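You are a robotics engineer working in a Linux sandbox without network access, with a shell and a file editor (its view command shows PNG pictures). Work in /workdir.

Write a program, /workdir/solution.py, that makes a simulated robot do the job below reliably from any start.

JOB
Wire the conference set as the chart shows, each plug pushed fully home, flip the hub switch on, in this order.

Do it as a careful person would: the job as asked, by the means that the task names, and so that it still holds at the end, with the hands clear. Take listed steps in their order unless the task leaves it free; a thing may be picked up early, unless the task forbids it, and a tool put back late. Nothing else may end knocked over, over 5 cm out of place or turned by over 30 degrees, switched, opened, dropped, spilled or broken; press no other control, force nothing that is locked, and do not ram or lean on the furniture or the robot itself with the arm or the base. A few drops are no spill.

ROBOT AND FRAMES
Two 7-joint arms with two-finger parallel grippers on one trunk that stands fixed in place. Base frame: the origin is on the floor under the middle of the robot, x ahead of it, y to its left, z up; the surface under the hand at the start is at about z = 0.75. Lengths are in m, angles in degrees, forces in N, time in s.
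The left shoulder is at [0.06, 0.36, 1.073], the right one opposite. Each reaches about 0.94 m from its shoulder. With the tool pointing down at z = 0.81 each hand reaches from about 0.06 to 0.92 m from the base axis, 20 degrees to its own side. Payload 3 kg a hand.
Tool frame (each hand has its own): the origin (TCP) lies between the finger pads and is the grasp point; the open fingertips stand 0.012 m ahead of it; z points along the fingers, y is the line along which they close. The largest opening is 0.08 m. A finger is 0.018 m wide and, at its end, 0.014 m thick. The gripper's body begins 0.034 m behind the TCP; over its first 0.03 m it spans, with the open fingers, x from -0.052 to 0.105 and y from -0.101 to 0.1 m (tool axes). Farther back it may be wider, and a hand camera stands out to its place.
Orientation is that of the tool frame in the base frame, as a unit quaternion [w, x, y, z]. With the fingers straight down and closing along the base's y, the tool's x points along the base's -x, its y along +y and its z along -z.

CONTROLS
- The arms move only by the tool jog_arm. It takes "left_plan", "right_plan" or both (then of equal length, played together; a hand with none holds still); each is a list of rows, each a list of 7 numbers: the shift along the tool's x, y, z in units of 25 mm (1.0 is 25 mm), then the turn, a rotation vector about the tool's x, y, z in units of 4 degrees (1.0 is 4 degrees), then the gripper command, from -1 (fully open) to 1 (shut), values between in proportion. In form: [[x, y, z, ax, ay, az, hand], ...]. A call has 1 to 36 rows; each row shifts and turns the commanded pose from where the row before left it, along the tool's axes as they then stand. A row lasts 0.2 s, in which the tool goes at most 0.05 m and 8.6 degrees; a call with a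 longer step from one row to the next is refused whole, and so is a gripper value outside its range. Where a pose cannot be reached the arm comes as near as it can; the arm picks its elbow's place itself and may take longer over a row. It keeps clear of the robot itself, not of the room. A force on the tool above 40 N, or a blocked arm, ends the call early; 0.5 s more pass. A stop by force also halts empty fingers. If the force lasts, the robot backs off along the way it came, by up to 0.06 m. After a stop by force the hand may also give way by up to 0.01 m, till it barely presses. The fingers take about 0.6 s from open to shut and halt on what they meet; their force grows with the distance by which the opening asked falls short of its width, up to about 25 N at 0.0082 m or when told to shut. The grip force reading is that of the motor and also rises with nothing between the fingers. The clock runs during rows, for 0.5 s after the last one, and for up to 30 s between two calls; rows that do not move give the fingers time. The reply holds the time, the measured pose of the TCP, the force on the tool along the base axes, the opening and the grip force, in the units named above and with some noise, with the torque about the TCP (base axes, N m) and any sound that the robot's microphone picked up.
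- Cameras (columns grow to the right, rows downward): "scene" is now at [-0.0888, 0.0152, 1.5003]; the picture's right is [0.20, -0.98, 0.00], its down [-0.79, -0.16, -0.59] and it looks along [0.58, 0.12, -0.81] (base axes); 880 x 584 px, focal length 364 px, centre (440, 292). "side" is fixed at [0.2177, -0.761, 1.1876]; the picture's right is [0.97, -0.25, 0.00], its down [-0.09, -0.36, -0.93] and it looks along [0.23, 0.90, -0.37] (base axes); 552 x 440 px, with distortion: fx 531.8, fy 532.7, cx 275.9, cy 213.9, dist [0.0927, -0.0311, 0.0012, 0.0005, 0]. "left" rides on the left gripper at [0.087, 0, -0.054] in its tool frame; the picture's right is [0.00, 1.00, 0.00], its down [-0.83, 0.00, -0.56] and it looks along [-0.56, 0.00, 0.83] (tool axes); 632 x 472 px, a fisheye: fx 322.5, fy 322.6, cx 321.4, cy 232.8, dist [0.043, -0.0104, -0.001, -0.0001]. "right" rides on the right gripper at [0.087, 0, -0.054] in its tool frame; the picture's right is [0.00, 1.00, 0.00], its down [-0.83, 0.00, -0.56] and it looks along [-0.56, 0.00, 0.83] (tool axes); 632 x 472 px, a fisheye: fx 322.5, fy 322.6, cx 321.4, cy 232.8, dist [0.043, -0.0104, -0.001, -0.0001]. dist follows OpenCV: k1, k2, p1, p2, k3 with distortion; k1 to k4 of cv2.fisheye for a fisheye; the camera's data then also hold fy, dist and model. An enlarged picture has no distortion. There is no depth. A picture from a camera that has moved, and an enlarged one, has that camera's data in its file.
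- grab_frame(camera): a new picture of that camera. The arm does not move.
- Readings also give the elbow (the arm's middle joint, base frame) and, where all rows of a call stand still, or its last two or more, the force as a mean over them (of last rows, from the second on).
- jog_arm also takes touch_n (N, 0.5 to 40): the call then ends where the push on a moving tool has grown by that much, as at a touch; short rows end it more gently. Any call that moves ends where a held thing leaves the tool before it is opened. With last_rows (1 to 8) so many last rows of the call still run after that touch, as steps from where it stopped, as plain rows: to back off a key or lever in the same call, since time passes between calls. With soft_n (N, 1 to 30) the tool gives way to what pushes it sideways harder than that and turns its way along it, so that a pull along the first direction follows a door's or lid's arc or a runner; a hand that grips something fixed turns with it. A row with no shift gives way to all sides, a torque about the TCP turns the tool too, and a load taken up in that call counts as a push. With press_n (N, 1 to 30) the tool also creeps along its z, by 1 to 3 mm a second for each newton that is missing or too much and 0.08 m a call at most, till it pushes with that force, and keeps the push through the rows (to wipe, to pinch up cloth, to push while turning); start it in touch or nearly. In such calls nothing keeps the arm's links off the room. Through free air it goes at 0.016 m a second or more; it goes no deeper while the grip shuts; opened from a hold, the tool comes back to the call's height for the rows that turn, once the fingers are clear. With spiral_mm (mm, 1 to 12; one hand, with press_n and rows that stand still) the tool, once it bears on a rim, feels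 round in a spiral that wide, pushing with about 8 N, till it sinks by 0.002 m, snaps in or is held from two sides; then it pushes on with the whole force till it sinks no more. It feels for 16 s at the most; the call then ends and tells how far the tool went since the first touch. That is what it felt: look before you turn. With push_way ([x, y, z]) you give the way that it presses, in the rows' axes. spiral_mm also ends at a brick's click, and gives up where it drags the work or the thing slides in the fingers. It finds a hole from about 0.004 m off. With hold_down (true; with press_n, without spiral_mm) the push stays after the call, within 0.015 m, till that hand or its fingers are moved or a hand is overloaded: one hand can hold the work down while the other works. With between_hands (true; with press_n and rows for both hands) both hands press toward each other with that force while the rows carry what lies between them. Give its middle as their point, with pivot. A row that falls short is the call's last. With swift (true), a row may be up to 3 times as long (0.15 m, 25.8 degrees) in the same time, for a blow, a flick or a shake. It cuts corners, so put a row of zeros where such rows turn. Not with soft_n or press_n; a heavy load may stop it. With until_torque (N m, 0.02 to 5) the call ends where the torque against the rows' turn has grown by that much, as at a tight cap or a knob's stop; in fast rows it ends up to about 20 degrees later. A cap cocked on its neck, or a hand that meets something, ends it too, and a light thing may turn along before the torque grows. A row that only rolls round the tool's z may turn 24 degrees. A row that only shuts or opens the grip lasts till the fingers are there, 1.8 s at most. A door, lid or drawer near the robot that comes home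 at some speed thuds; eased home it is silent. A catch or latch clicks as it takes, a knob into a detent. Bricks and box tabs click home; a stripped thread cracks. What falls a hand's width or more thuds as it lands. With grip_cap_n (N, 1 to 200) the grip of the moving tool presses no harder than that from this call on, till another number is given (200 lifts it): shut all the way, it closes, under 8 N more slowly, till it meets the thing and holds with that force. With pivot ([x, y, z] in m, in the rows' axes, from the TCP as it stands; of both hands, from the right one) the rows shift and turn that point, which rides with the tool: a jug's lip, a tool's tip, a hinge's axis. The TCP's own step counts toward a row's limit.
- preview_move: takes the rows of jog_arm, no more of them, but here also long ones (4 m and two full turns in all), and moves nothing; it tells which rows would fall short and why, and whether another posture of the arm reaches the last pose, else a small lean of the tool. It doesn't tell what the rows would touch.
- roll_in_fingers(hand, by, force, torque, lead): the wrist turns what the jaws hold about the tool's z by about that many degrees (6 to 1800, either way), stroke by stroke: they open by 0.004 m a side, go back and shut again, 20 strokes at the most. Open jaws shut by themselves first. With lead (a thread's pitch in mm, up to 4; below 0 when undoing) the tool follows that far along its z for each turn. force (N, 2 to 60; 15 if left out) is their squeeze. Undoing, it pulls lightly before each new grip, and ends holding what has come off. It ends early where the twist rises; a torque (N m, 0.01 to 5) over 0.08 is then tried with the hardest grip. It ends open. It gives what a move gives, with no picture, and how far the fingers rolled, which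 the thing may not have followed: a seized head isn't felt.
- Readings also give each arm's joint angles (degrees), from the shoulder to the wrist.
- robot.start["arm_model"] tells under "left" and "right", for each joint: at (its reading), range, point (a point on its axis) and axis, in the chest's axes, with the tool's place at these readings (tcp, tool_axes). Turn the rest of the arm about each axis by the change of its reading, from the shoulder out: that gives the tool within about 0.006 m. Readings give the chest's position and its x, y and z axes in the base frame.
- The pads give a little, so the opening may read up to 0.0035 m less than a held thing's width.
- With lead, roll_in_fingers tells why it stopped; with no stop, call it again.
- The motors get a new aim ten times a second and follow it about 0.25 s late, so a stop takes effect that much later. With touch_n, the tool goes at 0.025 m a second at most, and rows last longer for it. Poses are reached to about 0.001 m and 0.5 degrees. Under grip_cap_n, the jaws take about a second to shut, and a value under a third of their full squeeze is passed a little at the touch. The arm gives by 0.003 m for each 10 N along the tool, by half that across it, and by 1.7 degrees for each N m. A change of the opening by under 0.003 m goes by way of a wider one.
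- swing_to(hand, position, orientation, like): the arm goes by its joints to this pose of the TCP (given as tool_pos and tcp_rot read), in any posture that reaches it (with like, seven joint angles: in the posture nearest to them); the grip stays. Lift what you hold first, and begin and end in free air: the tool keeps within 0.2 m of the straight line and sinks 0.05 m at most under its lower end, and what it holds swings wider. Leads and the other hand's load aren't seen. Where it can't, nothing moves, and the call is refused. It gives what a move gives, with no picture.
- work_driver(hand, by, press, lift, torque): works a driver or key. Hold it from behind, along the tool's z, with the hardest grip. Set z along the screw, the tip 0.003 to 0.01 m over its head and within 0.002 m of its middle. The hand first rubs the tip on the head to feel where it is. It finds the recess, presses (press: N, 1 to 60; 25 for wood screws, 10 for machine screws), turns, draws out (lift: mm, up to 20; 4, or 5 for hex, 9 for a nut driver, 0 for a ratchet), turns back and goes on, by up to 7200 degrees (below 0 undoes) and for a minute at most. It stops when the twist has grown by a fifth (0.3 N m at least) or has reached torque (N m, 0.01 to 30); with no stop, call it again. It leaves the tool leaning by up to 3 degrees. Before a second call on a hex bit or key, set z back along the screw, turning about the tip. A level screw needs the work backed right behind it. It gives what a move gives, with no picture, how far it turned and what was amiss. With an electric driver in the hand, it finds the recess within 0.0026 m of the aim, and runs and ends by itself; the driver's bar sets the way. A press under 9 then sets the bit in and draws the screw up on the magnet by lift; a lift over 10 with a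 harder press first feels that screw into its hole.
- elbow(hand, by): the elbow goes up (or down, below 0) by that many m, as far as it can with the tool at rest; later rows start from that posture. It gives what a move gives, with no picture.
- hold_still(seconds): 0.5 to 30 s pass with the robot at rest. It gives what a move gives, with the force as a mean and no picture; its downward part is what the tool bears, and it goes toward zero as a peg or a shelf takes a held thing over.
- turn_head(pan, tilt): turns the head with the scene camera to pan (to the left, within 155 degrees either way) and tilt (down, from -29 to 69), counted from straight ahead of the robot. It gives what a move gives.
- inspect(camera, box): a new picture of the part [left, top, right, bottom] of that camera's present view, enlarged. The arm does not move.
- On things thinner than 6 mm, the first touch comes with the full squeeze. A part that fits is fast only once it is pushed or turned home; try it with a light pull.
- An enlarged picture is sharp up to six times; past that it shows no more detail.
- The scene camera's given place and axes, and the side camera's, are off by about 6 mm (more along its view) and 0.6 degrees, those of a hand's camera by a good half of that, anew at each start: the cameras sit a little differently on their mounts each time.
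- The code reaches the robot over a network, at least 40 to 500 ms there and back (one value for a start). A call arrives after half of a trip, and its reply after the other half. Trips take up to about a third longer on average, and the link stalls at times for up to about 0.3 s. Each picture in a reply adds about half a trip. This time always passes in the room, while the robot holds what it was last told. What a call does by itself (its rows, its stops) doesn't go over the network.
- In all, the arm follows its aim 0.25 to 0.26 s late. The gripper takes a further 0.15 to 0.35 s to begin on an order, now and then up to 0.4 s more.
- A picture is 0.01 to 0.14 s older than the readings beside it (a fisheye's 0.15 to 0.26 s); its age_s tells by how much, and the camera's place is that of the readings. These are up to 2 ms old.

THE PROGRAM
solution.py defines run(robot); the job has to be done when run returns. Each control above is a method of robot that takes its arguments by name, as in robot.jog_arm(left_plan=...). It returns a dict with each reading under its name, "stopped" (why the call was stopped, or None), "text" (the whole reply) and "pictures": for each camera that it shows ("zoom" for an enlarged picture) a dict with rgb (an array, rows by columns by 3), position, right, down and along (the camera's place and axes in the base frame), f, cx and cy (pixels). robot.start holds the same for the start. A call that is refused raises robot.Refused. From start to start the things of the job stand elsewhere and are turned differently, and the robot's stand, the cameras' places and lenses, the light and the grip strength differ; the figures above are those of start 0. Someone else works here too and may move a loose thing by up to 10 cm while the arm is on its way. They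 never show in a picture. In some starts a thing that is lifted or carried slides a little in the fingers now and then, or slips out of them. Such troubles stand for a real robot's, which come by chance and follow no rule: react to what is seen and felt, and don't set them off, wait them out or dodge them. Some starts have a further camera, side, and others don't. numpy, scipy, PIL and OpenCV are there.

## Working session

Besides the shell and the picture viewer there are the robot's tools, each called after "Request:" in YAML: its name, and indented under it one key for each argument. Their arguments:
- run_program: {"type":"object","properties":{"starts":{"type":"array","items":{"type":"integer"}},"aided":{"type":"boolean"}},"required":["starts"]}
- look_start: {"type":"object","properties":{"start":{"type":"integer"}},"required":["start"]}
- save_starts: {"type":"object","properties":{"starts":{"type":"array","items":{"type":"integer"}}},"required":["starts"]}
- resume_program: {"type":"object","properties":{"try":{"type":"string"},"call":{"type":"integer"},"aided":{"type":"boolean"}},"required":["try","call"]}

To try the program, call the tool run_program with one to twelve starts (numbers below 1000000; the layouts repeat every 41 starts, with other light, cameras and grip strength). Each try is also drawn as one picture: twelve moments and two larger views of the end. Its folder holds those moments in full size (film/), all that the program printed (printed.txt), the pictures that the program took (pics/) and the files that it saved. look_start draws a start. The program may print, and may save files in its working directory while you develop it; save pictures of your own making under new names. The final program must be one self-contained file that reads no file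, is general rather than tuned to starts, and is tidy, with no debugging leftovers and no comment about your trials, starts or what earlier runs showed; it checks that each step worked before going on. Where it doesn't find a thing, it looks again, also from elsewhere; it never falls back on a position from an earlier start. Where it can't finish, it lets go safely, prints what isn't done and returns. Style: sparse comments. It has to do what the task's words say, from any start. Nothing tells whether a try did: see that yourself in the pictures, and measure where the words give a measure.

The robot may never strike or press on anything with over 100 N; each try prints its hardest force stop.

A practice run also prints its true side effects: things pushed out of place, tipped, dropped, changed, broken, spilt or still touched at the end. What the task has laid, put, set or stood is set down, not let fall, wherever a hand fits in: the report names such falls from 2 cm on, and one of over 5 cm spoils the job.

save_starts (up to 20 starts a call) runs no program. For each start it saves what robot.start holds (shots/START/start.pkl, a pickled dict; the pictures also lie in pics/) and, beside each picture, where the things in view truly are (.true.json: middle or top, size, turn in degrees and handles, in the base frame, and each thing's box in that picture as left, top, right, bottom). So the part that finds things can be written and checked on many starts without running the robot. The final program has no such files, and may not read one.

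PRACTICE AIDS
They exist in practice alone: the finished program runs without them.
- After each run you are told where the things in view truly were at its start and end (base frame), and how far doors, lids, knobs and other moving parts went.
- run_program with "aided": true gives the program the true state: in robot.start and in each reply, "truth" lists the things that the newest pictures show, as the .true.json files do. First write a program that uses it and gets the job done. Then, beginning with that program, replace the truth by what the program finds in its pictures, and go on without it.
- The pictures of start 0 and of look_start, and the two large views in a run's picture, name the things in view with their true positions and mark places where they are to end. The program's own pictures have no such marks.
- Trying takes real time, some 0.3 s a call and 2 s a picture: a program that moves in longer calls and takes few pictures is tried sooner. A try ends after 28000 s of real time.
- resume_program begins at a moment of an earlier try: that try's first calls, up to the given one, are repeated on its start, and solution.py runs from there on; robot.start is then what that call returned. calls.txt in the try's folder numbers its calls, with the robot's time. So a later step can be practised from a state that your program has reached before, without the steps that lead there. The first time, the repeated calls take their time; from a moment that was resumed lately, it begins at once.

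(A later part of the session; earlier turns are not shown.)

View /workdir/v/a.png

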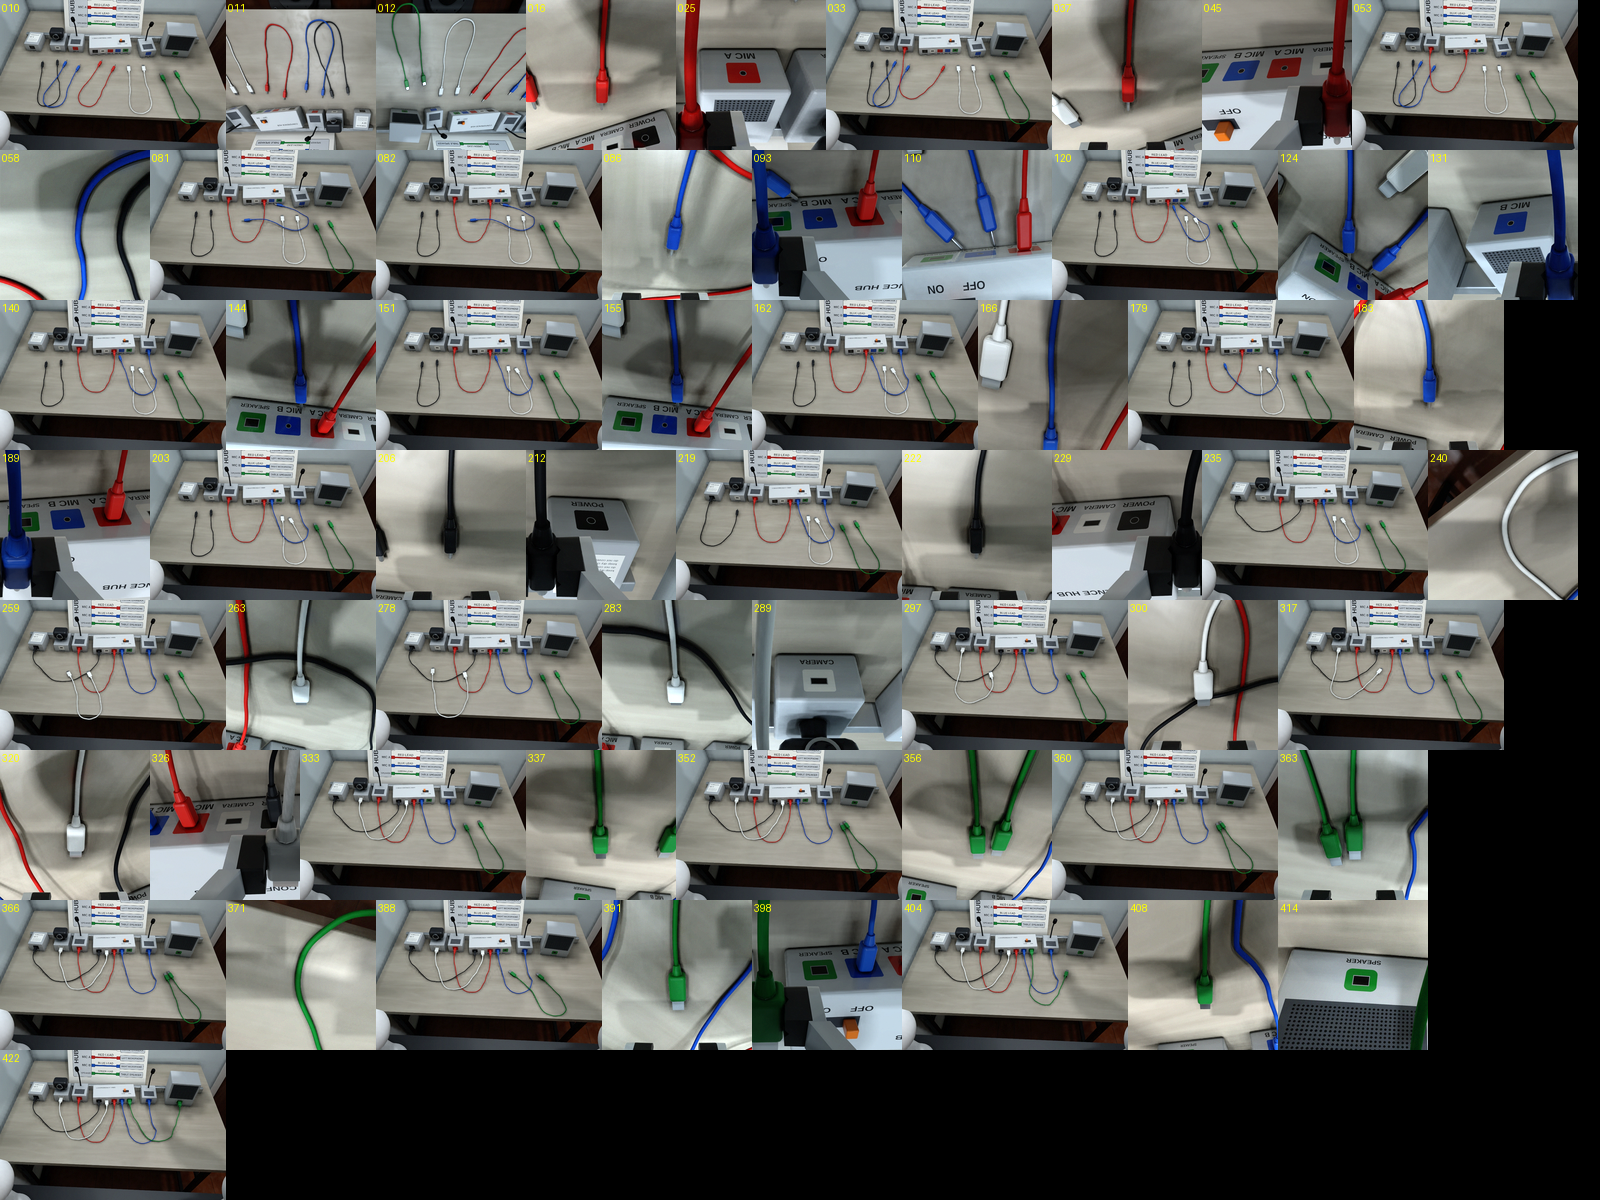

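Request:
run_program:
  starts: [287,206,207,208,209,210,211,294,213,214,215,216]

```text
start 287: the program ran to its end; ended at 549 s after 258 calls; force stops 1, the hardest at 40 N; side effects: none; picture: runs/058_start287/film.png
truly, at the start (base frame, m): black lead middle [0.341, 0.447, 0.752]; black plug middle [0.475, 0.407, 0.756], turned -121.0 degrees; black plug middle [0.438, 0.345, 0.756], turned -121.0 degrees; white lead middle [0.318, 0.041, 0.752]; white plug middle [0.44, 0.12, 0.755], turned -71.0 degrees; white plug middle [0.458, 0.026, 0.755], turned -82.0 degrees; red lead middle [0.39, 0.137, 0.753]; red plug middle [0.529, 0.139, 0.756], turned -99.0 degrees; red plug middle [0.517, 0.068, 0.756], turned -103.0 degrees; blue lead middle [0.372, 0.284, 0.752]; blue plug middle [0.509, 0.321, 0.756], turned -90.0 degrees; blue plug middle [0.509, 0.248, 0.756], turned -90.0 degrees; green lead middle [0.328, -0.248, 0.752]; green plug middle [0.436, -0.156, 0.756], turned -64.0 degrees; green plug middle [0.467, -0.221, 0.756], turned -64.0 degrees; hub switch middle [0.614, 0.053, 0.814], slid to 0.0 (shut 0.0, open 0.012)
truly, at the end (base frame, m): black lead middle [0.462, 0.345, 0.764]; black plug middle [0.575, 0.504, 0.781], turned -91.0 degrees; black plug middle [0.569, 0.184, 0.782], turned -92.0 degrees; white lead middle [0.45, 0.278, 0.765]; white plug middle [0.576, 0.406, 0.782], turned -85.0 degrees; white plug middle [0.568, 0.146, 0.782], turned -91.0 degrees; red lead middle [0.443, 0.197, 0.762]; red plug middle [0.581, 0.291, 0.782], turned -90.0 degrees; red plug middle [0.57, 0.108, 0.782], turned -92.0 degrees; blue lead middle [0.441, -0.003, 0.764]; blue plug middle [0.569, 0.07, 0.782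], turned -92.0 degrees; blue plug middle [0.581, -0.08, 0.782], turned -90.0 degrees; green lead middle [0.447, -0.085, 0.763]; green plug middle [0.567, 0.032, 0.782], turned -91.0 degrees; green plug middle [0.58, -0.199, 0.782], turned -91.0 degrees; hub switch middle [0.616, 0.041, 0.814], slid to 0.012 (shut 0.0, open 0.012)
truly, parts that move: hub switch slides from 0 (shut) to 12 (open) mm: 0 at the start, 0 to 12 on the way, 12 at the end
All ten plugs are home and the hub is switched on.

start 206: the program ran to its end; ended at 586 s after 257 calls; force stops 0; side effects: none; picture: runs/058_start206/film.png
truly, at the start (base frame, m): black lead middle [0.358, 0.415, 0.752]; black plug middle [0.493, 0.451, 0.756], turned -90.0 degrees; black plug middle [0.493, 0.379, 0.756], turned -90.0 degrees; white lead middle [0.362, -0.149, 0.753]; white plug middle [0.454, -0.046, 0.755], turned -59.0 degrees; white plug middle [0.496, -0.107, 0.755], turned -58.0 degrees; red lead middle [0.391, -0.065, 0.752]; red plug middle [0.504, 0.021, 0.756], turned -67.0 degrees; red plug middle [0.531, -0.045, 0.756], turned -67.0 degrees; blue lead middle [0.33, 0.125, 0.752]; blue plug middle [0.419, 0.236, 0.756], turned -53.0 degrees; blue plug middle [0.462, 0.178, 0.756], turned -53.0 degrees; green lead middle [0.295, -0.194, 0.753]; green plug middle [0.435, -0.211, 0.757], turned -111.0 degrees; green plug middle [0.408, -0.279, 0.756], turned -112.0 degrees; hub switch middle [0.62, 0.003, 0.814], slid to 0.0 (shut 0.0, open 0.012)
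truly, at the end (base frame, m): black lead middle [0.462, 0.281, 0.764]; black plug middle [0.573, 0.45, 0.782], turned -72.0 degrees; black plug middle [0.575, 0.132, 0.782], turned -90.0 degrees; white lead middle [0.454, 0.222, 0.765]; white plug middle [0.577, 0.344, 0.782], turned -90.0 degrees; white plug middle [0.575, 0.094, 0.782], turned -90.0 degrees; red lead middle [0.446, 0.119, 0.761]; red plug middle [0.576, 0.225, 0.782], turned -80.0 degrees; red plug middle [0.578, 0.056, 0.782], turned -90.0 degrees; blue lead middle [0.444, -0.037, 0.764]; blue plug middle [0.578, 0.018, 0.782], turned -90.0 degrees; blue plug middle [0.581, -0.104, 0.782], turned -90.0 degrees; green lead middle [0.453, -0.139, 0.763]; green plug middle [0.578, -0.021, 0.782], turned -90.0 degrees; green plug middle [0.58, -0.261, 0.782], turned -92.0 degrees; hub switch middle [0.627, -0.01, 0.814], slid to 0.012 (shut 0.0, open 0.012)
truly, parts that move: hub switch slides from 0 (shut) to 12 (open) mm: 0 at the start, 0 to 12 on the way, 12 at the end
All ten plugs are home and the hub is switched on.

start 207: the program ran to its end; ended at 588 s after 300 calls; force stops 1, the hardest at 40 N; side effects: none; picture: runs/058_start207/film.png
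truly, at the start (base frame, m): black lead middle [0.344, 0.359, 0.752]; black plug middle [0.477, 0.4, 0.756], turned -88.0 degrees; black plug middle [0.48, 0.328, 0.756], turned -88.0 degrees; white lead middle [0.358, -0.125, 0.752]; white plug middle [0.495, -0.096, 0.755], turned -93.0 degrees; white plug middle [0.491, -0.168, 0.755], turned -93.0 degrees; red lead middle [0.36, 0.027, 0.753]; red plug middle [0.496, 0.067, 0.756], turned -88.0 degrees; red plug middle [0.498, -0.005, 0.756], turned -89.0 degrees; blue lead middle [0.333, 0.114, 0.753]; blue plug middle [0.448, 0.198, 0.756], turned -68.0 degrees; blue plug middle [0.473, 0.13, 0.756], turned -68.0 degrees; green lead middle [0.302, -0.366, 0.752]; green plug middle [0.406, -0.27, 0.756], turned -62.0 degrees; green plug middle [0.44, -0.333, 0.756], turned -62.0 degrees; hub switch middle [0.611, -0.038, 0.814], slid to 0.0 (shut 0.0, open 0.012)
truly, at the end (base frame, m): black lead middle [0.465, 0.25, 0.765]; black plug middle [0.579, 0.408, 0.782], turned -90.0 degrees; black plug middle [0.574, 0.092, 0.782], turned -89.0 degrees; white lead middle [0.453, 0.179, 0.764]; white plug middle [0.579, 0.293, 0.781], turned -90.0 degrees; white plug middle [0.575, 0.054, 0.782], turned -89.0 degrees; red lead middle [0.449, 0.096, 0.763]; red plug middle [0.581, 0.201, 0.782], turned -89.0 degrees; red plug middle [0.579, 0.016, 0.782], turned -88.0 degrees; blue lead middle [0.462, -0.076, 0.777]; blue plug middle [0.579, -0.022, 0.782], turned 170.0 degrees; blue plug middle [0.579, -0.164, 0.782], turned -88.0 degrees; green lead middle [0.456, -0.187, 0.762]; green plug middle [0.58, -0.06, 0.781], turned -89.0 degrees; green plug middle [0.581, -0.314, 0.782], turned -91.0 degrees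; hub switch middle [0.629, -0.048, 0.814], slid to 0.012 (shut 0.0, open 0.012)
truly, parts that move: hub switch slides from 0 (shut) to 12 (open) mm: 0 at the start, 0 to 12 on the way, 12 at the end
All ten plugs are home and the hub is switched on.

start 208: the program ran to its end; ended at 469 s after 219 calls; force stops 0; side effects: none; picture: runs/058_start208/film.png
truly, at the start (base frame, m): black lead middle [0.351, 0.346, 0.752]; black plug middle [0.486, 0.31, 0.756], turned -120.0 degrees; black plug middle [0.45, 0.248, 0.756], turned -120.0 degrees; white lead middle [0.368, -0.25, 0.752]; white plug middle [0.472, -0.157, 0.755], turned -63.0 degrees; white plug middle [0.505, -0.221, 0.755], turned -63.0 degrees; red lead middle [0.4, 0.003, 0.752]; red plug middle [0.541, 0.024, 0.756], turned -96.0 degrees; red plug middle [0.533, -0.048, 0.756], turned -96.0 degrees; blue lead middle [0.363, 0.157, 0.752]; blue plug middle [0.503, 0.176, 0.756], turned -97.0 degrees; blue plug middle [0.494, 0.105, 0.756], turned -97.0 degrees; green lead middle [0.381, -0.384, 0.752]; green plug middle [0.482, -0.284, 0.756], turned -60.0 degrees; green plug middle [0.518, -0.347, 0.756], turned -60.0 degrees; hub switch middle [0.629, -0.041, 0.814], slid to 0.0 (shut 0.0, open 0.012)
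truly, at the end (base frame, m): black lead middle [0.46, 0.23, 0.765]; black plug middle [0.574, 0.386, 0.782], turned -79.0 degrees; black plug middle [0.579, 0.088, 0.782], turned -90.0 degrees; white lead middle [0.455, 0.174, 0.765]; white plug middle [0.579, 0.297, 0.782], turned -89.0 degrees; white plug middle [0.579, 0.05, 0.782], turned -90.0 degrees; red lead middle [0.449, 0.109, 0.763]; red plug middle [0.58, 0.2, 0.782], turned -93.0 degrees; red plug middle [0.581, 0.012, 0.782], turned -90.0 degrees; blue lead middle [0.446, -0.101, 0.764]; blue plug middle [0.581, -0.026, 0.782], turned -90.0 degrees; blue plug middle [0.58, -0.165, 0.782], turned -92.0 degrees; green lead middle [0.453, -0.179, 0.763]; green plug middle [0.581, -0.063, 0.782], turned -90.0 degrees; green plug middle [0.58, -0.294, 0.782], turned -88.0 degrees; hub switch middle [0.63, -0.054, 0.814], slid to 0.012 (shut 0.0, open 0.012)
truly, parts that move: hub switch slides from 0 (shut) to 12 (open) mm: 0 at the start, 0 to 12 on the way, 12 at the end
All ten plugs are home and the hub is switched on.

start 209: the program ran to its end; ended at 443 s after 229 calls; force stops 0; side effects: none; picture: runs/058_start209/film.png
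truly, at the start (base frame, m): black lead middle [0.324, 0.32, 0.752]; black plug middle [0.441, 0.396, 0.756], turned -72.0 degrees; black plug middle [0.464, 0.328, 0.756], turned -72.0 degrees; white lead middle [0.37, -0.131, 0.752]; white plug middle [0.507, -0.085, 0.755], turned -85.0 degrees; white plug middle [0.501, -0.155, 0.755], turned -88.0 degrees; red lead middle [0.345, -0.03, 0.752]; red plug middle [0.473, 0.027, 0.756], turned -78.0 degrees; red plug middle [0.486, -0.04, 0.756], turned -82.0 degrees; blue lead middle [0.382, 0.173, 0.752]; blue plug middle [0.514, 0.224, 0.756], turned -83.0 degrees; blue plug middle [0.522, 0.153, 0.756], turned -83.0 degrees; green lead middle [0.299, -0.299, 0.752]; green plug middle [0.438, -0.272, 0.756], turned -94.0 degrees; green plug middle [0.433, -0.344, 0.756], turned -94.0 degrees; hub switch middle [0.613, -0.033, 0.814], slid to 0.0 (shut 0.0, open 0.012)
truly, at the end (base frame, m): black lead middle [0.462, 0.259, 0.764]; black plug middle [0.579, 0.422, 0.782], turned -89.0 degrees; black plug middle [0.563, 0.097, 0.782], turned -88.0 degrees; white lead middle [0.447, 0.182, 0.765]; white plug middle [0.579, 0.298, 0.782], turned -90.0 degrees; white plug middle [0.565, 0.058, 0.782], turned -88.0 degrees; red lead middle [0.441, 0.11, 0.763]; red plug middle [0.579, 0.197, 0.782], turned -87.0 degrees; red plug middle [0.569, 0.021, 0.782], turned -88.0 degrees; blue lead middle [0.44, -0.094, 0.764]; blue plug middle [0.57, -0.017, 0.782], turned -88.0 degrees; blue plug middle [0.579, -0.167, 0.782], turned -86.0 degrees; green lead middle [0.447, -0.173, 0.763]; green plug middle [0.571, -0.055, 0.782], turned -88.0 degrees; green plug middle [0.579, -0.289, 0.782], turned -93.0 degrees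; hub switch middle [0.62, -0.043, 0.814], slid to 0.012 (shut 0.0, open 0.012)
truly, parts that move: hub switch slides from 0 (shut) to 12 (open) mm: 0 at the start, 0 to 12 on the way, 12 at the end
All ten plugs are home and the hub is switched on.

start 210: the program ran to its end; ended at 476 s after 234 calls; force stops 0; side effects: none; picture: runs/058_start210/film.png
truly, at the start (base frame, m): black lead middle [0.3, 0.285, 0.752]; black plug middle [0.417, 0.363, 0.756], turned -71.0 degrees; black plug middle [0.44, 0.295, 0.756], turned -71.0 degrees; white lead middle [0.322, -0.115, 0.752]; white plug middle [0.456, -0.077, 0.755], turned -89.0 degrees; white plug middle [0.457, -0.149, 0.755], turned -89.0 degrees; red lead middle [0.385, 0.01, 0.752]; red plug middle [0.524, 0.036, 0.756], turned -93.0 degrees; red plug middle [0.519, -0.036, 0.756], turned -90.0 degrees; blue lead middle [0.346, 0.029, 0.754]; blue plug middle [0.437, 0.138, 0.756], turned -58.0 degrees; blue plug middle [0.478, 0.078, 0.756], turned -60.0 degrees; green lead middle [0.383, -0.362, 0.752]; green plug middle [0.48, -0.258, 0.756], turned -58.0 degrees; green plug middle [0.518, -0.319, 0.756], turned -58.0 degrees; hub switch middle [0.617, -0.048, 0.814], slid to 0.0 (shut 0.0, open 0.012)
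truly, at the end (base frame, m): black lead middle [0.463, 0.242, 0.764]; black plug middle [0.579, 0.398, 0.782], turned -90.0 degrees; black plug middle [0.569, 0.082, 0.782], turned -90.0 degrees; white lead middle [0.449, 0.168, 0.765]; white plug middle [0.579, 0.284, 0.782], turned -90.0 degrees; white plug middle [0.569, 0.043, 0.782], turned -90.0 degrees; red lead middle [0.443, 0.1, 0.762]; red plug middle [0.576, 0.193, 0.782], turned -100.0 degrees; red plug middle [0.571, 0.006, 0.782], turned -90.0 degrees; blue lead middle [0.442, -0.112, 0.765]; blue plug middle [0.572, -0.032, 0.782], turned -90.0 degrees; blue plug middle [0.581, -0.171, 0.782], turned -92.0 degrees; green lead middle [0.447, -0.183, 0.763]; green plug middle [0.571, -0.07, 0.782], turned -90.0 degrees; green plug middle [0.58, -0.292, 0.782], turned -87.0 degrees; hub switch middle [0.62, -0.06, 0.814], slid to 0.012 (shut 0.0, open 0.012)
truly, parts that move: hub switch slides from 0 (shut) to 12 (open) mm: 0 at the start, 0 to 12 on the way, 12 at the end
All ten plugs are home and the hub is switched on.

start 211: the program ran to its end; ended at 764 s after 346 calls; force stops 0; side effects: none; picture: runs/058_start211/film.png
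truly, at the start (base frame, m): black lead middle [0.294, 0.327, 0.752]; black plug middle [0.428, 0.37, 0.756], turned -87.0 degrees; black plug middle [0.43, 0.297, 0.756], turned -87.0 degrees; white lead middle [0.402, -0.028, 0.752]; white plug middle [0.541, -0.046, 0.755], turned -110.0 degrees; white plug middle [0.513, -0.111, 0.755], turned -111.0 degrees; red lead middle [0.356, 0.038, 0.754]; red plug middle [0.497, 0.092, 0.756], turned -79.0 degrees; red plug middle [0.483, 0.04, 0.756], turned -74.0 degrees; blue lead middle [0.379, 0.259, 0.753]; blue plug middle [0.52, 0.251, 0.756], turned -107.0 degrees; blue plug middle [0.499, 0.182, 0.756], turned -107.0 degrees; green lead middle [0.384, -0.202, 0.752]; green plug middle [0.523, -0.226, 0.756], turned -115.0 degrees; green plug middle [0.493, -0.292, 0.756], turned -115.0 degrees; hub switch middle [0.61, 0.059, 0.814], slid to 0.0 (shut 0.0, open 0.012)
truly, at the end (base frame, m): black lead middle [0.467, 0.353, 0.764]; black plug middle [0.578, 0.513, 0.782], turned -91.0 degrees; black plug middle [0.576, 0.194, 0.782], turned -97.0 degrees; white lead middle [0.453, 0.284, 0.765]; white plug middle [0.574, 0.397, 0.782], turned -80.0 degrees; white plug middle [0.572, 0.157, 0.783], turned -96.0 degrees; red lead middle [0.442, 0.21, 0.762]; red plug middle [0.581, 0.281, 0.782], turned -90.0 degrees; red plug middle [0.57, 0.118, 0.782], turned -97.0 degrees; blue lead middle [0.441, 0.001, 0.763]; blue plug middle [0.565, 0.081, 0.782], turned -97.0 degrees; blue plug middle [0.581, -0.067, 0.782], turned -90.0 degrees; green lead middle [0.444, -0.075, 0.764]; green plug middle [0.561, 0.043, 0.782], turned -97.0 degrees; green plug middle [0.577, -0.198, 0.782], turned -90.0 degrees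; hub switch middle [0.61, 0.047, 0.814], slid to 0.012 (shut 0.0, open 0.012)
truly, parts that move: hub switch slides from 0 (shut) to 12 (open) mm: 0 at the start, 0 to 12 on the way, 12 at the end
All ten plugs are home and the hub is switched on.

start 294: the program ran to its end; ended at 514 s after 248 calls; force stops 0; side effects: none; picture: runs/058_start294/film.png
truly, at the start (base frame, m): black lead middle [0.304, 0.274, 0.752]; black plug middle [0.427, 0.341, 0.756], turned -76.0 degrees; black plug middle [0.444, 0.271, 0.756], turned -76.0 degrees; white lead middle [0.383, -0.13, 0.753]; white plug middle [0.52, -0.14, 0.755], turned -108.0 degrees; white plug middle [0.501, -0.209, 0.755], turned -109.0 degrees; red lead middle [0.371, -0.028, 0.754]; red plug middle [0.51, 0.01, 0.756], turned -91.0 degrees; red plug middle [0.506, -0.06, 0.756], turned -88.0 degrees; blue lead middle [0.335, 0.077, 0.753]; blue plug middle [0.442, 0.173, 0.756], turned -63.0 degrees; blue plug middle [0.47, 0.107, 0.756], turned -65.0 degrees; green lead middle [0.338, -0.267, 0.752]; green plug middle [0.476, -0.299, 0.756], turned -118.0 degrees; green plug middle [0.442, -0.363, 0.756], turned -118.0 degrees; hub switch middle [0.613, -0.033, 0.814], slid to 0.0 (shut 0.0, open 0.012)
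truly, at the end (base frame, m): black lead middle [0.458, 0.254, 0.764]; black plug middle [0.578, 0.407, 0.782], turned -90.0 degrees; black plug middle [0.56, 0.095, 0.782], turned -88.0 degrees; white lead middle [0.451, 0.181, 0.764]; white plug middle [0.578, 0.32, 0.782], turned -91.0 degrees; white plug middle [0.562, 0.056, 0.782], turned -88.0 degrees; red lead middle [0.445, 0.125, 0.766]; red plug middle [0.581, 0.2, 0.782], turned -89.0 degrees; red plug middle [0.566, 0.019, 0.782], turned -88.0 degrees; blue lead middle [0.439, -0.101, 0.765]; blue plug middle [0.567, -0.019, 0.782], turned -88.0 degrees; blue plug middle [0.579, -0.161, 0.782], turned -93.0 degrees; green lead middle [0.447, -0.175, 0.763]; green plug middle [0.568, -0.057, 0.782], turned -88.0 degrees; green plug middle [0.581, -0.29, 0.782], turned -92.0 degrees; hub switch middle [0.617, -0.045, 0.814], slid to 0.012 (shut 0.0, open 0.012)
truly, parts that move: hub switch slides from 0 (shut) to 12 (open) mm: 0 at the start, 0 to 12 on the way, 12 at the end
All ten plugs are home and the hub is switched on.

start 213: the program ran to its end; ended at 461 s after 230 calls; force stops 0; side effects: none; picture: runs/058_start213/film.png
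truly, at the start (base frame, m): black lead middle [0.345, 0.395, 0.752]; black plug middle [0.482, 0.367, 0.756], turned -116.0 degrees; black plug middle [0.45, 0.302, 0.756], turned -117.0 degrees; white lead middle [0.342, -0.085, 0.752]; white plug middle [0.479, -0.061, 0.755], turned -95.0 degrees; white plug middle [0.473, -0.133, 0.755], turned -95.0 degrees; red lead middle [0.367, 0.053, 0.752]; red plug middle [0.507, 0.079, 0.756], turned -94.0 degrees; red plug middle [0.501, 0.007, 0.756], turned -94.0 degrees; blue lead middle [0.313, 0.19, 0.752]; blue plug middle [0.454, 0.179, 0.756], turned -109.0 degrees; blue plug middle [0.431, 0.111, 0.756], turned -109.0 degrees; green lead middle [0.303, -0.321, 0.752]; green plug middle [0.422, -0.245, 0.756], turned -72.0 degrees; green plug middle [0.444, -0.313, 0.756], turned -72.0 degrees; hub switch middle [0.617, -0.033, 0.814], slid to 0.0 (shut 0.0, open 0.012)
truly, at the end (base frame, m): black lead middle [0.464, 0.26, 0.764]; black plug middle [0.575, 0.414, 0.782], turned -97.0 degrees; black plug middle [0.573, 0.097, 0.782], turned -92.0 degrees; white lead middle [0.452, 0.188, 0.765]; white plug middle [0.579, 0.308, 0.782], turned -88.0 degrees; white plug middle [0.572, 0.059, 0.782], turned -91.0 degrees; red lead middle [0.443, 0.106, 0.763]; red plug middle [0.579, 0.189, 0.782], turned -86.0 degrees; red plug middle [0.574, 0.021, 0.782], turned -91.0 degrees; blue lead middle [0.44, -0.071, 0.764]; blue plug middle [0.574, -0.017, 0.782], turned -91.0 degrees; blue plug middle [0.575, -0.147, 0.782], turned -109.0 degrees; green lead middle [0.452, -0.181, 0.763]; green plug middle [0.572, -0.055, 0.782], turned -91.0 degrees; green plug middle [0.581, -0.307, 0.782], turned -90.0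 degrees; hub switch middle [0.622, -0.046, 0.814], slid to 0.012 (shut 0.0, open 0.012)
truly, parts that move: hub switch slides from 0 (shut) to 12 (open) mm: 0 at the start, 0 to 12 on the way, 12 at the end
All ten plugs are home and the hub is switched on.

start 214: the program ran to its end; ended at 524 s after 260 calls; force stops 1, the hardest at 40 N; side effects: none; picture: runs/058_start214/film.png
truly, at the start (base frame, m): black lead middle [0.326, 0.382, 0.752]; black plug middle [0.466, 0.383, 0.756], turned -104.0 degrees; black plug middle [0.448, 0.314, 0.756], turned -104.0 degrees; white lead middle [0.275, -0.092, 0.752]; white plug middle [0.384, -0.012, 0.755], turned -67.0 degrees; white plug middle [0.419, -0.076, 0.755], turned -70.0 degrees; red lead middle [0.341, -0.025, 0.754]; red plug middle [0.456, 0.023, 0.756], turned -87.0 degrees; red plug middle [0.497, -0.041, 0.756], turned -83.0 degrees; blue lead middle [0.383, 0.075, 0.752]; blue plug middle [0.502, 0.153, 0.756], turned -71.0 degrees; blue plug middle [0.524, 0.084, 0.756], turned -72.0 degrees; green lead middle [0.362, -0.305, 0.752]; green plug middle [0.503, -0.303, 0.756], turned -104.0 degrees; green plug middle [0.486, -0.373, 0.756], turned -104.0 degrees; hub switch middle [0.629, -0.041, 0.814], slid to 0.0 (shut 0.0, open 0.012)
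truly, at the end (base frame, m): black lead middle [0.474, 0.259, 0.764]; black plug middle [0.578, 0.429, 0.782], turned -91.0 degrees; black plug middle [0.579, 0.089, 0.782], turned -91.0 degrees; white lead middle [0.454, 0.174, 0.764]; white plug middle [0.579, 0.285, 0.782], turned -90.0 degrees; white plug middle [0.579, 0.051, 0.782], turned -90.0 degrees; red lead middle [0.448, 0.095, 0.762]; red plug middle [0.58, 0.187, 0.782], turned -91.0 degrees; red plug middle [0.581, 0.013, 0.782], turned -90.0 degrees; blue lead middle [0.446, -0.079, 0.764]; blue plug middle [0.581, -0.025, 0.782], turned -90.0 degrees; blue plug middle [0.582, -0.147, 0.782], turned -90.0 degrees; green lead middle [0.453, -0.187, 0.763]; green plug middle [0.581, -0.063, 0.782], turned -90.0 degrees; green plug middle [0.574, -0.308, 0.782], turned -84.0 degrees; hub switch middle [0.63, -0.053, 0.814], slid to 0.012 (shut 0.0, open 0.012)
truly, parts that move: hub switch slides from 0 (shut) to 12 (open) mm: 0 at the start, 0 to 12 on the way, 12 at the end
All ten plugs are home and the hub is switched on.

start 215: the program ran to its end; ended at 622 s after 295 calls; force stops 0; side effects: none; picture: runs/058_start215/film.png
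truly, at the start (base frame, m): black lead middle [0.376, 0.285, 0.754]; black plug middle [0.466, 0.393, 0.756], turned -55.0 degrees; black plug middle [0.506, 0.334, 0.756], turned -56.0 degrees; white lead middle [0.294, -0.026, 0.752]; white plug middle [0.432, -0.004, 0.755], turned -96.0 degrees; white plug middle [0.424, -0.076, 0.755], turned -96.0 degrees; red lead middle [0.384, 0.001, 0.753]; red plug middle [0.519, 0.045, 0.756], turned -87.0 degrees; red plug middle [0.523, -0.027, 0.756], turned -87.0 degrees; blue lead middle [0.365, 0.176, 0.752]; blue plug middle [0.506, 0.166, 0.756], turned -109.0 degrees; blue plug middle [0.482, 0.097, 0.756], turned -109.0 degrees; green lead middle [0.38, -0.195, 0.752]; green plug middle [0.517, -0.159, 0.756], turned -90.0 degrees; green plug middle [0.517, -0.231, 0.756], turned -90.0 degrees; hub switch middle [0.623, -0.035, 0.814], slid to 0.0 (shut 0.0, open 0.012)
truly, at the end (base frame, m): black lead middle [0.462, 0.25, 0.764]; black plug middle [0.577, 0.411, 0.782], turned -87.0 degrees; black plug middle [0.569, 0.092, 0.782], turned -87.0 degrees; white lead middle [0.451, 0.182, 0.766]; white plug middle [0.576, 0.304, 0.782], turned -93.0 degrees; white plug middle [0.57, 0.054, 0.782], turned -87.0 degrees; red lead middle [0.445, 0.104, 0.763]; red plug middle [0.581, 0.191, 0.782], turned -89.0 degrees; red plug middle [0.575, 0.017, 0.782], turned -87.0 degrees; blue lead middle [0.443, -0.099, 0.763]; blue plug middle [0.577, -0.021, 0.782], turned -87.0 degrees; blue plug middle [0.579, -0.165, 0.782], turned -85.0 degrees; green lead middle [0.451, -0.183, 0.764]; green plug middle [0.578, -0.059, 0.782], turned -87.0 degrees; green plug middle [0.577, -0.307, 0.782], turned -96.0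 degrees; hub switch middle [0.626, -0.047, 0.814], slid to 0.012 (shut 0.0, open 0.012)
truly, parts that move: hub switch slides from 0 (shut) to 12 (open) mm: 0 at the start, 0 to 12 on the way, 12 at the end
All ten plugs are home and the hub is switched on.

start 216: the program ran to its end; ended at 614 s after 250 calls; force stops 0; side effects: none; picture: runs/058_start216/film.png
truly, at the start (base frame, m): black lead middle [0.353, 0.311, 0.753]; black plug middle [0.476, 0.373, 0.756], turned -77.0 degrees; black plug middle [0.494, 0.305, 0.757], turned -84.0 degrees; white lead middle [0.402, -0.129, 0.752]; white plug middle [0.537, -0.091, 0.755], turned -89.0 degrees; white plug middle [0.538, -0.163, 0.755], turned -89.0 degrees; red lead middle [0.374, 0.003, 0.752]; red plug middle [0.492, 0.082, 0.756], turned -71.0 degrees; red plug middle [0.516, 0.014, 0.756], turned -71.0 degrees; blue lead middle [0.389, 0.271, 0.753]; blue plug middle [0.531, 0.238, 0.756], turned -119.0 degrees; blue plug middle [0.491, 0.177, 0.756], turned -112.0 degrees; green lead middle [0.292, -0.298, 0.752]; green plug middle [0.43, -0.269, 0.756], turned -93.0 degrees; green plug middle [0.427, -0.341, 0.756], turned -93.0 degrees; hub switch middle [0.629, -0.041, 0.814], slid to 0.0 (shut 0.0, open 0.012)
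truly, at the end (base frame, m): black lead middle [0.462, 0.245, 0.764]; black plug middle [0.566, 0.402, 0.782], turned -96.0 degrees; black plug middle [0.579, 0.088, 0.782], turned -90.0 degrees; white lead middle [0.454, 0.176, 0.766]; white plug middle [0.576, 0.291, 0.782], turned -93.0 degrees; white plug middle [0.579, 0.05, 0.782], turned -90.0 degrees; red lead middle [0.448, 0.102, 0.762]; red plug middle [0.578, 0.19, 0.782], turned -96.0 degrees; red plug middle [0.581, 0.012, 0.782], turned -90.0 degrees; blue lead middle [0.446, -0.086, 0.763]; blue plug middle [0.581, -0.026, 0.782], turned -90.0 degrees; blue plug middle [0.581, -0.149, 0.782], turned -89.0 degrees; green lead middle [0.45, -0.182, 0.764]; green plug middle [0.581, -0.064, 0.782], turned -90.0 degrees; green plug middle [0.571, -0.302, 0.782], turned -85.0 degrees; hub switch middle [0.63, -0.054, 0.814], slid to 0.012 (shut 0.0, open 0.012)
truly, parts that move: hub switch slides from 0 (shut) to 12 (open) mm: 0 at the start, 0 to 12 on the way, 12 at the end
All ten plugs are home and the hub is switched on.
```

```bash
cd /workdir; python fin.py 058 287 206 207 208 209 210 211 294 213 214 215 216 && python - <<'E'
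from PIL import Image
a=Image.open('v/a.png'); a.resize((a.width*85//100,a.height*85//100),Image.LANCZOS).save('v/a.png')
E
```

```text
640 400
```

View /workdir/v/a.png

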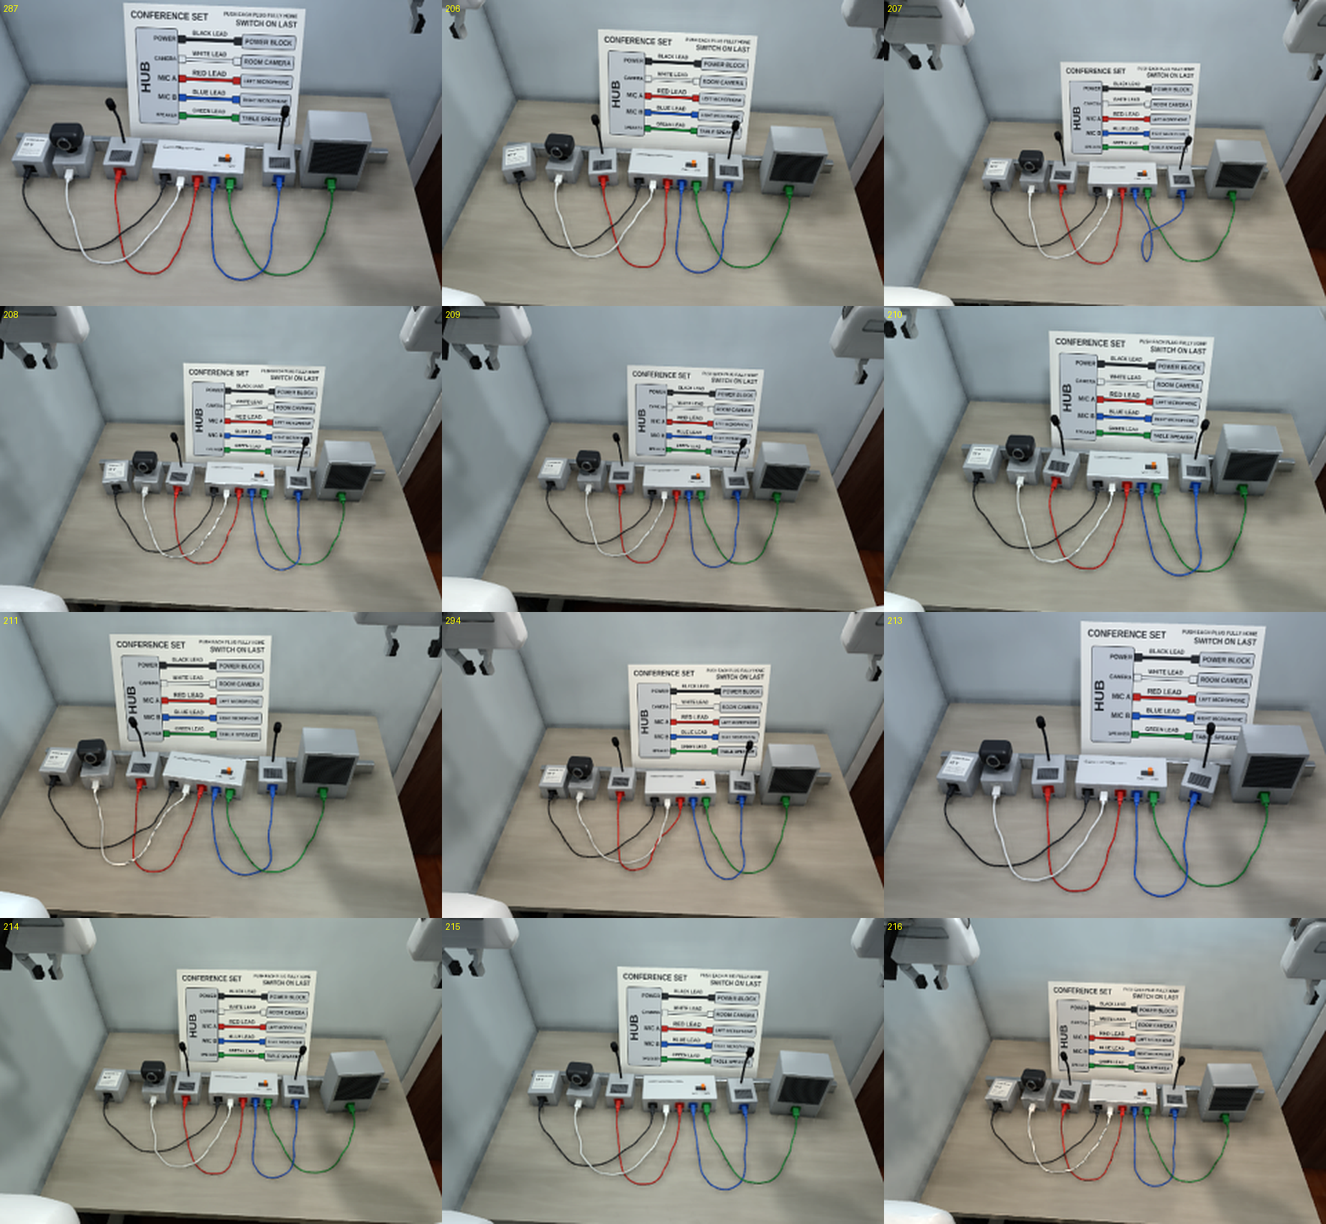

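View /workdir/v/b.png

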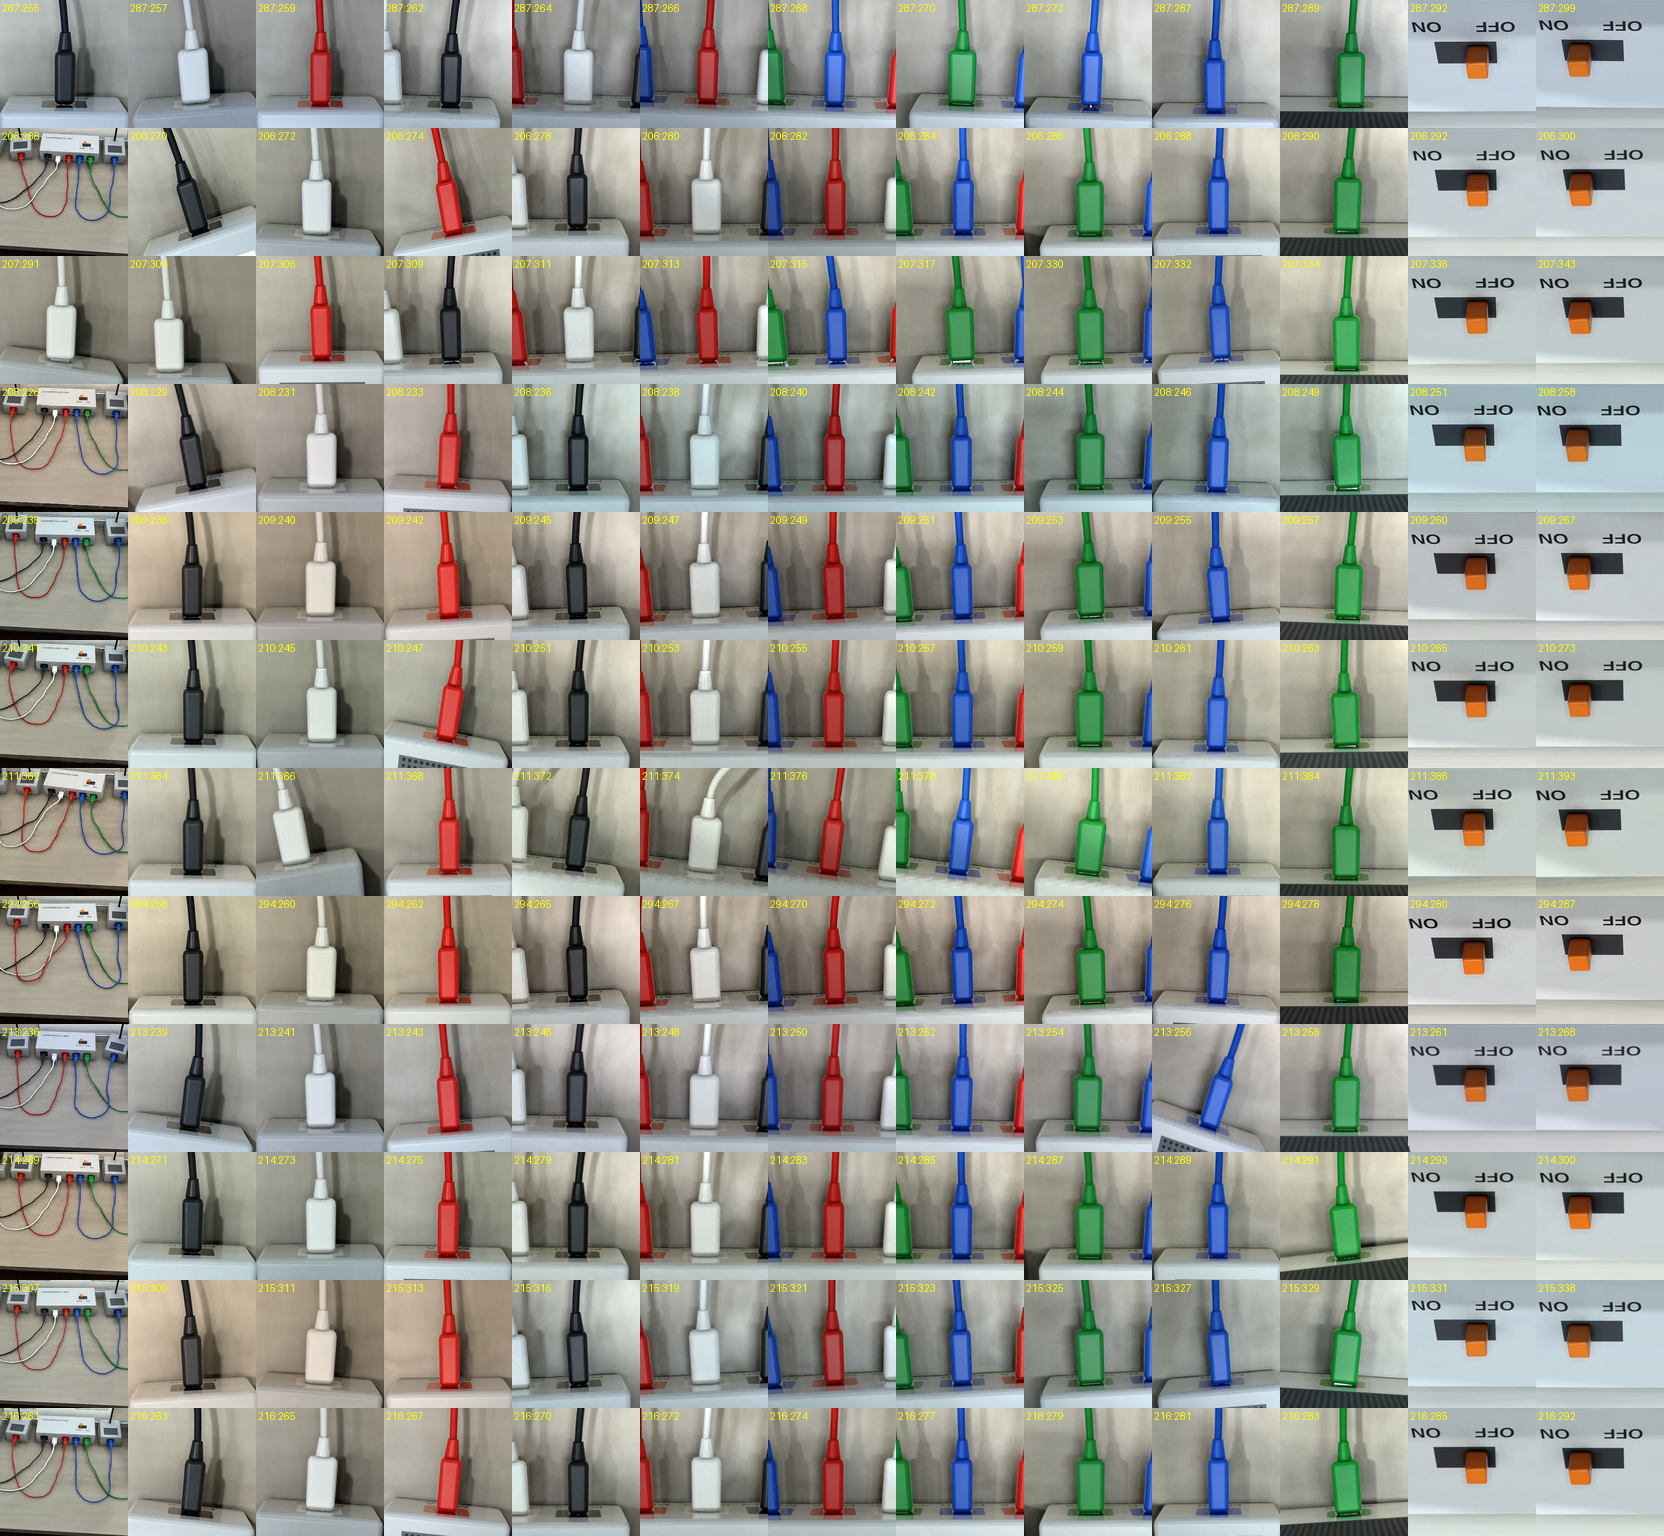

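```bash
cd /workdir && python - <<'E'
from PIL import Image, ImageDraw
import glob, numpy as np
items=[(215,329),(208,249),(207,317),(207,330),(207,311),(207,315),(207,291),(207,304),(287,272),(287,287),(211,374),(216,263)]
T=330
M=Image.new('RGB',(T*4,T*3))
for k,(s,n) in enumerate(items):
    f=glob.glob(f'runs/058_start{s}/pics/{n}_zoom.png')[0]
    im=Image.open(f).convert('RGB'); w,h=im.size; m=min(w,h)*.17
    dx=-0.11*w if n==304 else 0; dy=0.06*h if n in(304,287) else 0
    c=im.crop((int(w/2-m+dx),int(h/2-m*0.55+dy),int(w/2+m+dx),int(h/2+m*1.45+dy))).resize((T,T),Image.LANCZOS)
    a=np.asarray(c).astype(float); a=np.clip(a*min(3,230/np.percentile(a,99)),0,255)
    c=Image.fromarray(a.astype('uint8')); ImageDraw.Draw(c).text((2,2),f'{s}:{n}',fill=(255,255,0))
    M.paste(c,(T*(k%4),T*(k//4)))
M.save('v/c.png')
E
cat src/40_plug.py | sed -n 75,144p
```

```text
        def match(yaw):
            score = cv2.matchTemplate(patch, plug_template(view, colour, grid[i, j], yaw, cell), cv2.TM_CCORR)
            shift = np.array(np.unravel_index(score.argmax(), score.shape)) - play
            return Sighting(grid[i, j] + np.r_[shift, 0] * cell, wrap(yaw), float(score.max()))

        rough = max(map(match, range(-180, 180, 12)), key=lambda s: s.score)
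        found.append(max(map(match, range(rough.yaw - 8, rough.yaw + 9)), key=lambda s: s.score))
    return distinct(found, 18 * MM)


def likeness(rgb, colour):
    """Rises where a picture passes from its surroundings onto a plug of this colour."""
    light, red, blue = np.moveaxis(tones(rgb), -1, 0)
    return {"black": 0.75 * (blue - red) - 0.15 * light, "white": 2 * light, "red": red, "blue": blue,
            "green": -red}[colour]


def match_outline(view, colour, guess, reach, cell, turns, tilts=(0,), rear=-np.inf, front=np.inf):
    """The plug near a guess whose outline fits best; only the part from `rear` to `front` counts."""
    near = level_grid(np.zeros(3), 0, PLUG_RADIUS, PLUG_RADIUS, cell)
    grid = level_grid(guess.point, 0, reach + PLUG_RADIUS, reach + PLUG_RADIUS, cell)
    image = edges(likeness(view.sample(grid, cell), colour), 1.0) * view.shows(grid)[..., None]
    found = []
    for yaw, tilt in product(guess.yaw + np.array(turns), tilts):
        template = edges(0.1 * silhouette(view, plug_parts(colour)[:2], guess.point, yaw, cell, tilt), 1.0)
        template[(near @ heading(yaw) < rear) | (near @ heading(yaw) > front)] = 0
        score = cv2.matchTemplate(image, template, cv2.TM_CCORR) / np.abs(template).sum()
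        i, j = np.unravel_index(score.argmax(), score.shape)
        found.append(Sighting(grid[i + len(near) // 2, j + len(near) // 2], wrap(yaw), score[i, j], tilt))
    return max(found, key=lambda plug: plug.score)


def fit_plug(view, colour, guess):
    """Refines a loose plug's place, heading and tilt by its outline and scores it by its colour."""
    plug = match_outline(view, colour, guess, 12 * MM, 0.7 * MM, range(-16, 17, 4))
    level, tilted = (match_outline(view, colour, plug, 7 * MM, 0.3 * MM, range(-2, 3), tilts)
                     for tilts in ([0], np.r_[-20:-5:2, 6:21:2]))
    tilt = tilted.tilt if tilted.score > level.score + 0.04 else 0
    # The shaded back of a white plug can't be told from the table.
    rear = -9 * MM if colour == "white" else -np.inf
    plug = match_outline(view, colour, plug, 7 * MM, 0.3 * MM, np.arange(-3, 3.1, 0.5), [tilt], rear)
    share = lead_shares(view, level_grid(plug.point, 0, PLUG_RADIUS, PLUG_RADIUS, MM), MM)[colour]
    return plug._replace(score=float((share * plug_template(view, colour, plug.point, plug.yaw, MM)).sum()))


def fit_seated_plug(view, colour, socket):
    """Middle of the front of a seated plug, seen from above."""
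    plug = socket._replace(point=socket.point - HALF_BODY * heading(socket.yaw))
    plug = match_outline(view, colour, plug, 0.035, 0.7 * MM, range(-24, 25, 4))
    # The plug's front runs into its mirror image on the glossy plate.
    plug = match_outline(view, colour, plug, 4 * MM, 0.25 * MM, np.arange(-3, 3.1, 0.5), front=10 * MM)
    return plug._replace(point=plug.point + HALF_BODY * heading(plug.yaw))


def fit_front(view, near):
    """The nearest point of a device's front, from the dark line where that meets the table."""
    grid = level_grid(near.point - SOCKET_HEIGHT * UP, near.yaw, 8 * MM, 26 * MM, 0.2 * MM)[:, ::2]
    ahead, left = np.linspace(-8, 8, len(grid)), np.linspace(-26, 26, grid.shape[1])
    grey = tones(view.sample(grid, 0.2 * MM))[..., 0].T
    places, depths = strongest(ndimage.gaussian_filter(grey, 2, order=(0, 2), mode="nearest"), ahead)
    tilts, levels = (values.reshape(-1, 1) for values in np.meshgrid(np.arange(-0.12, 0.12, 0.004), ahead))
    lines = (np.abs(places - levels - tilts * left) < 0.25) & (depths > 0.005)
    line = lines[lines.sum(1).argmax()]
    if line.mean() < 0.25:
        return None
    tilt, level = np.polyfit(left[line], places[line], 1)
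    return Sighting(near.point + level * MM * heading(near.yaw), near.yaw - np.degrees(tilt), line.mean())
```

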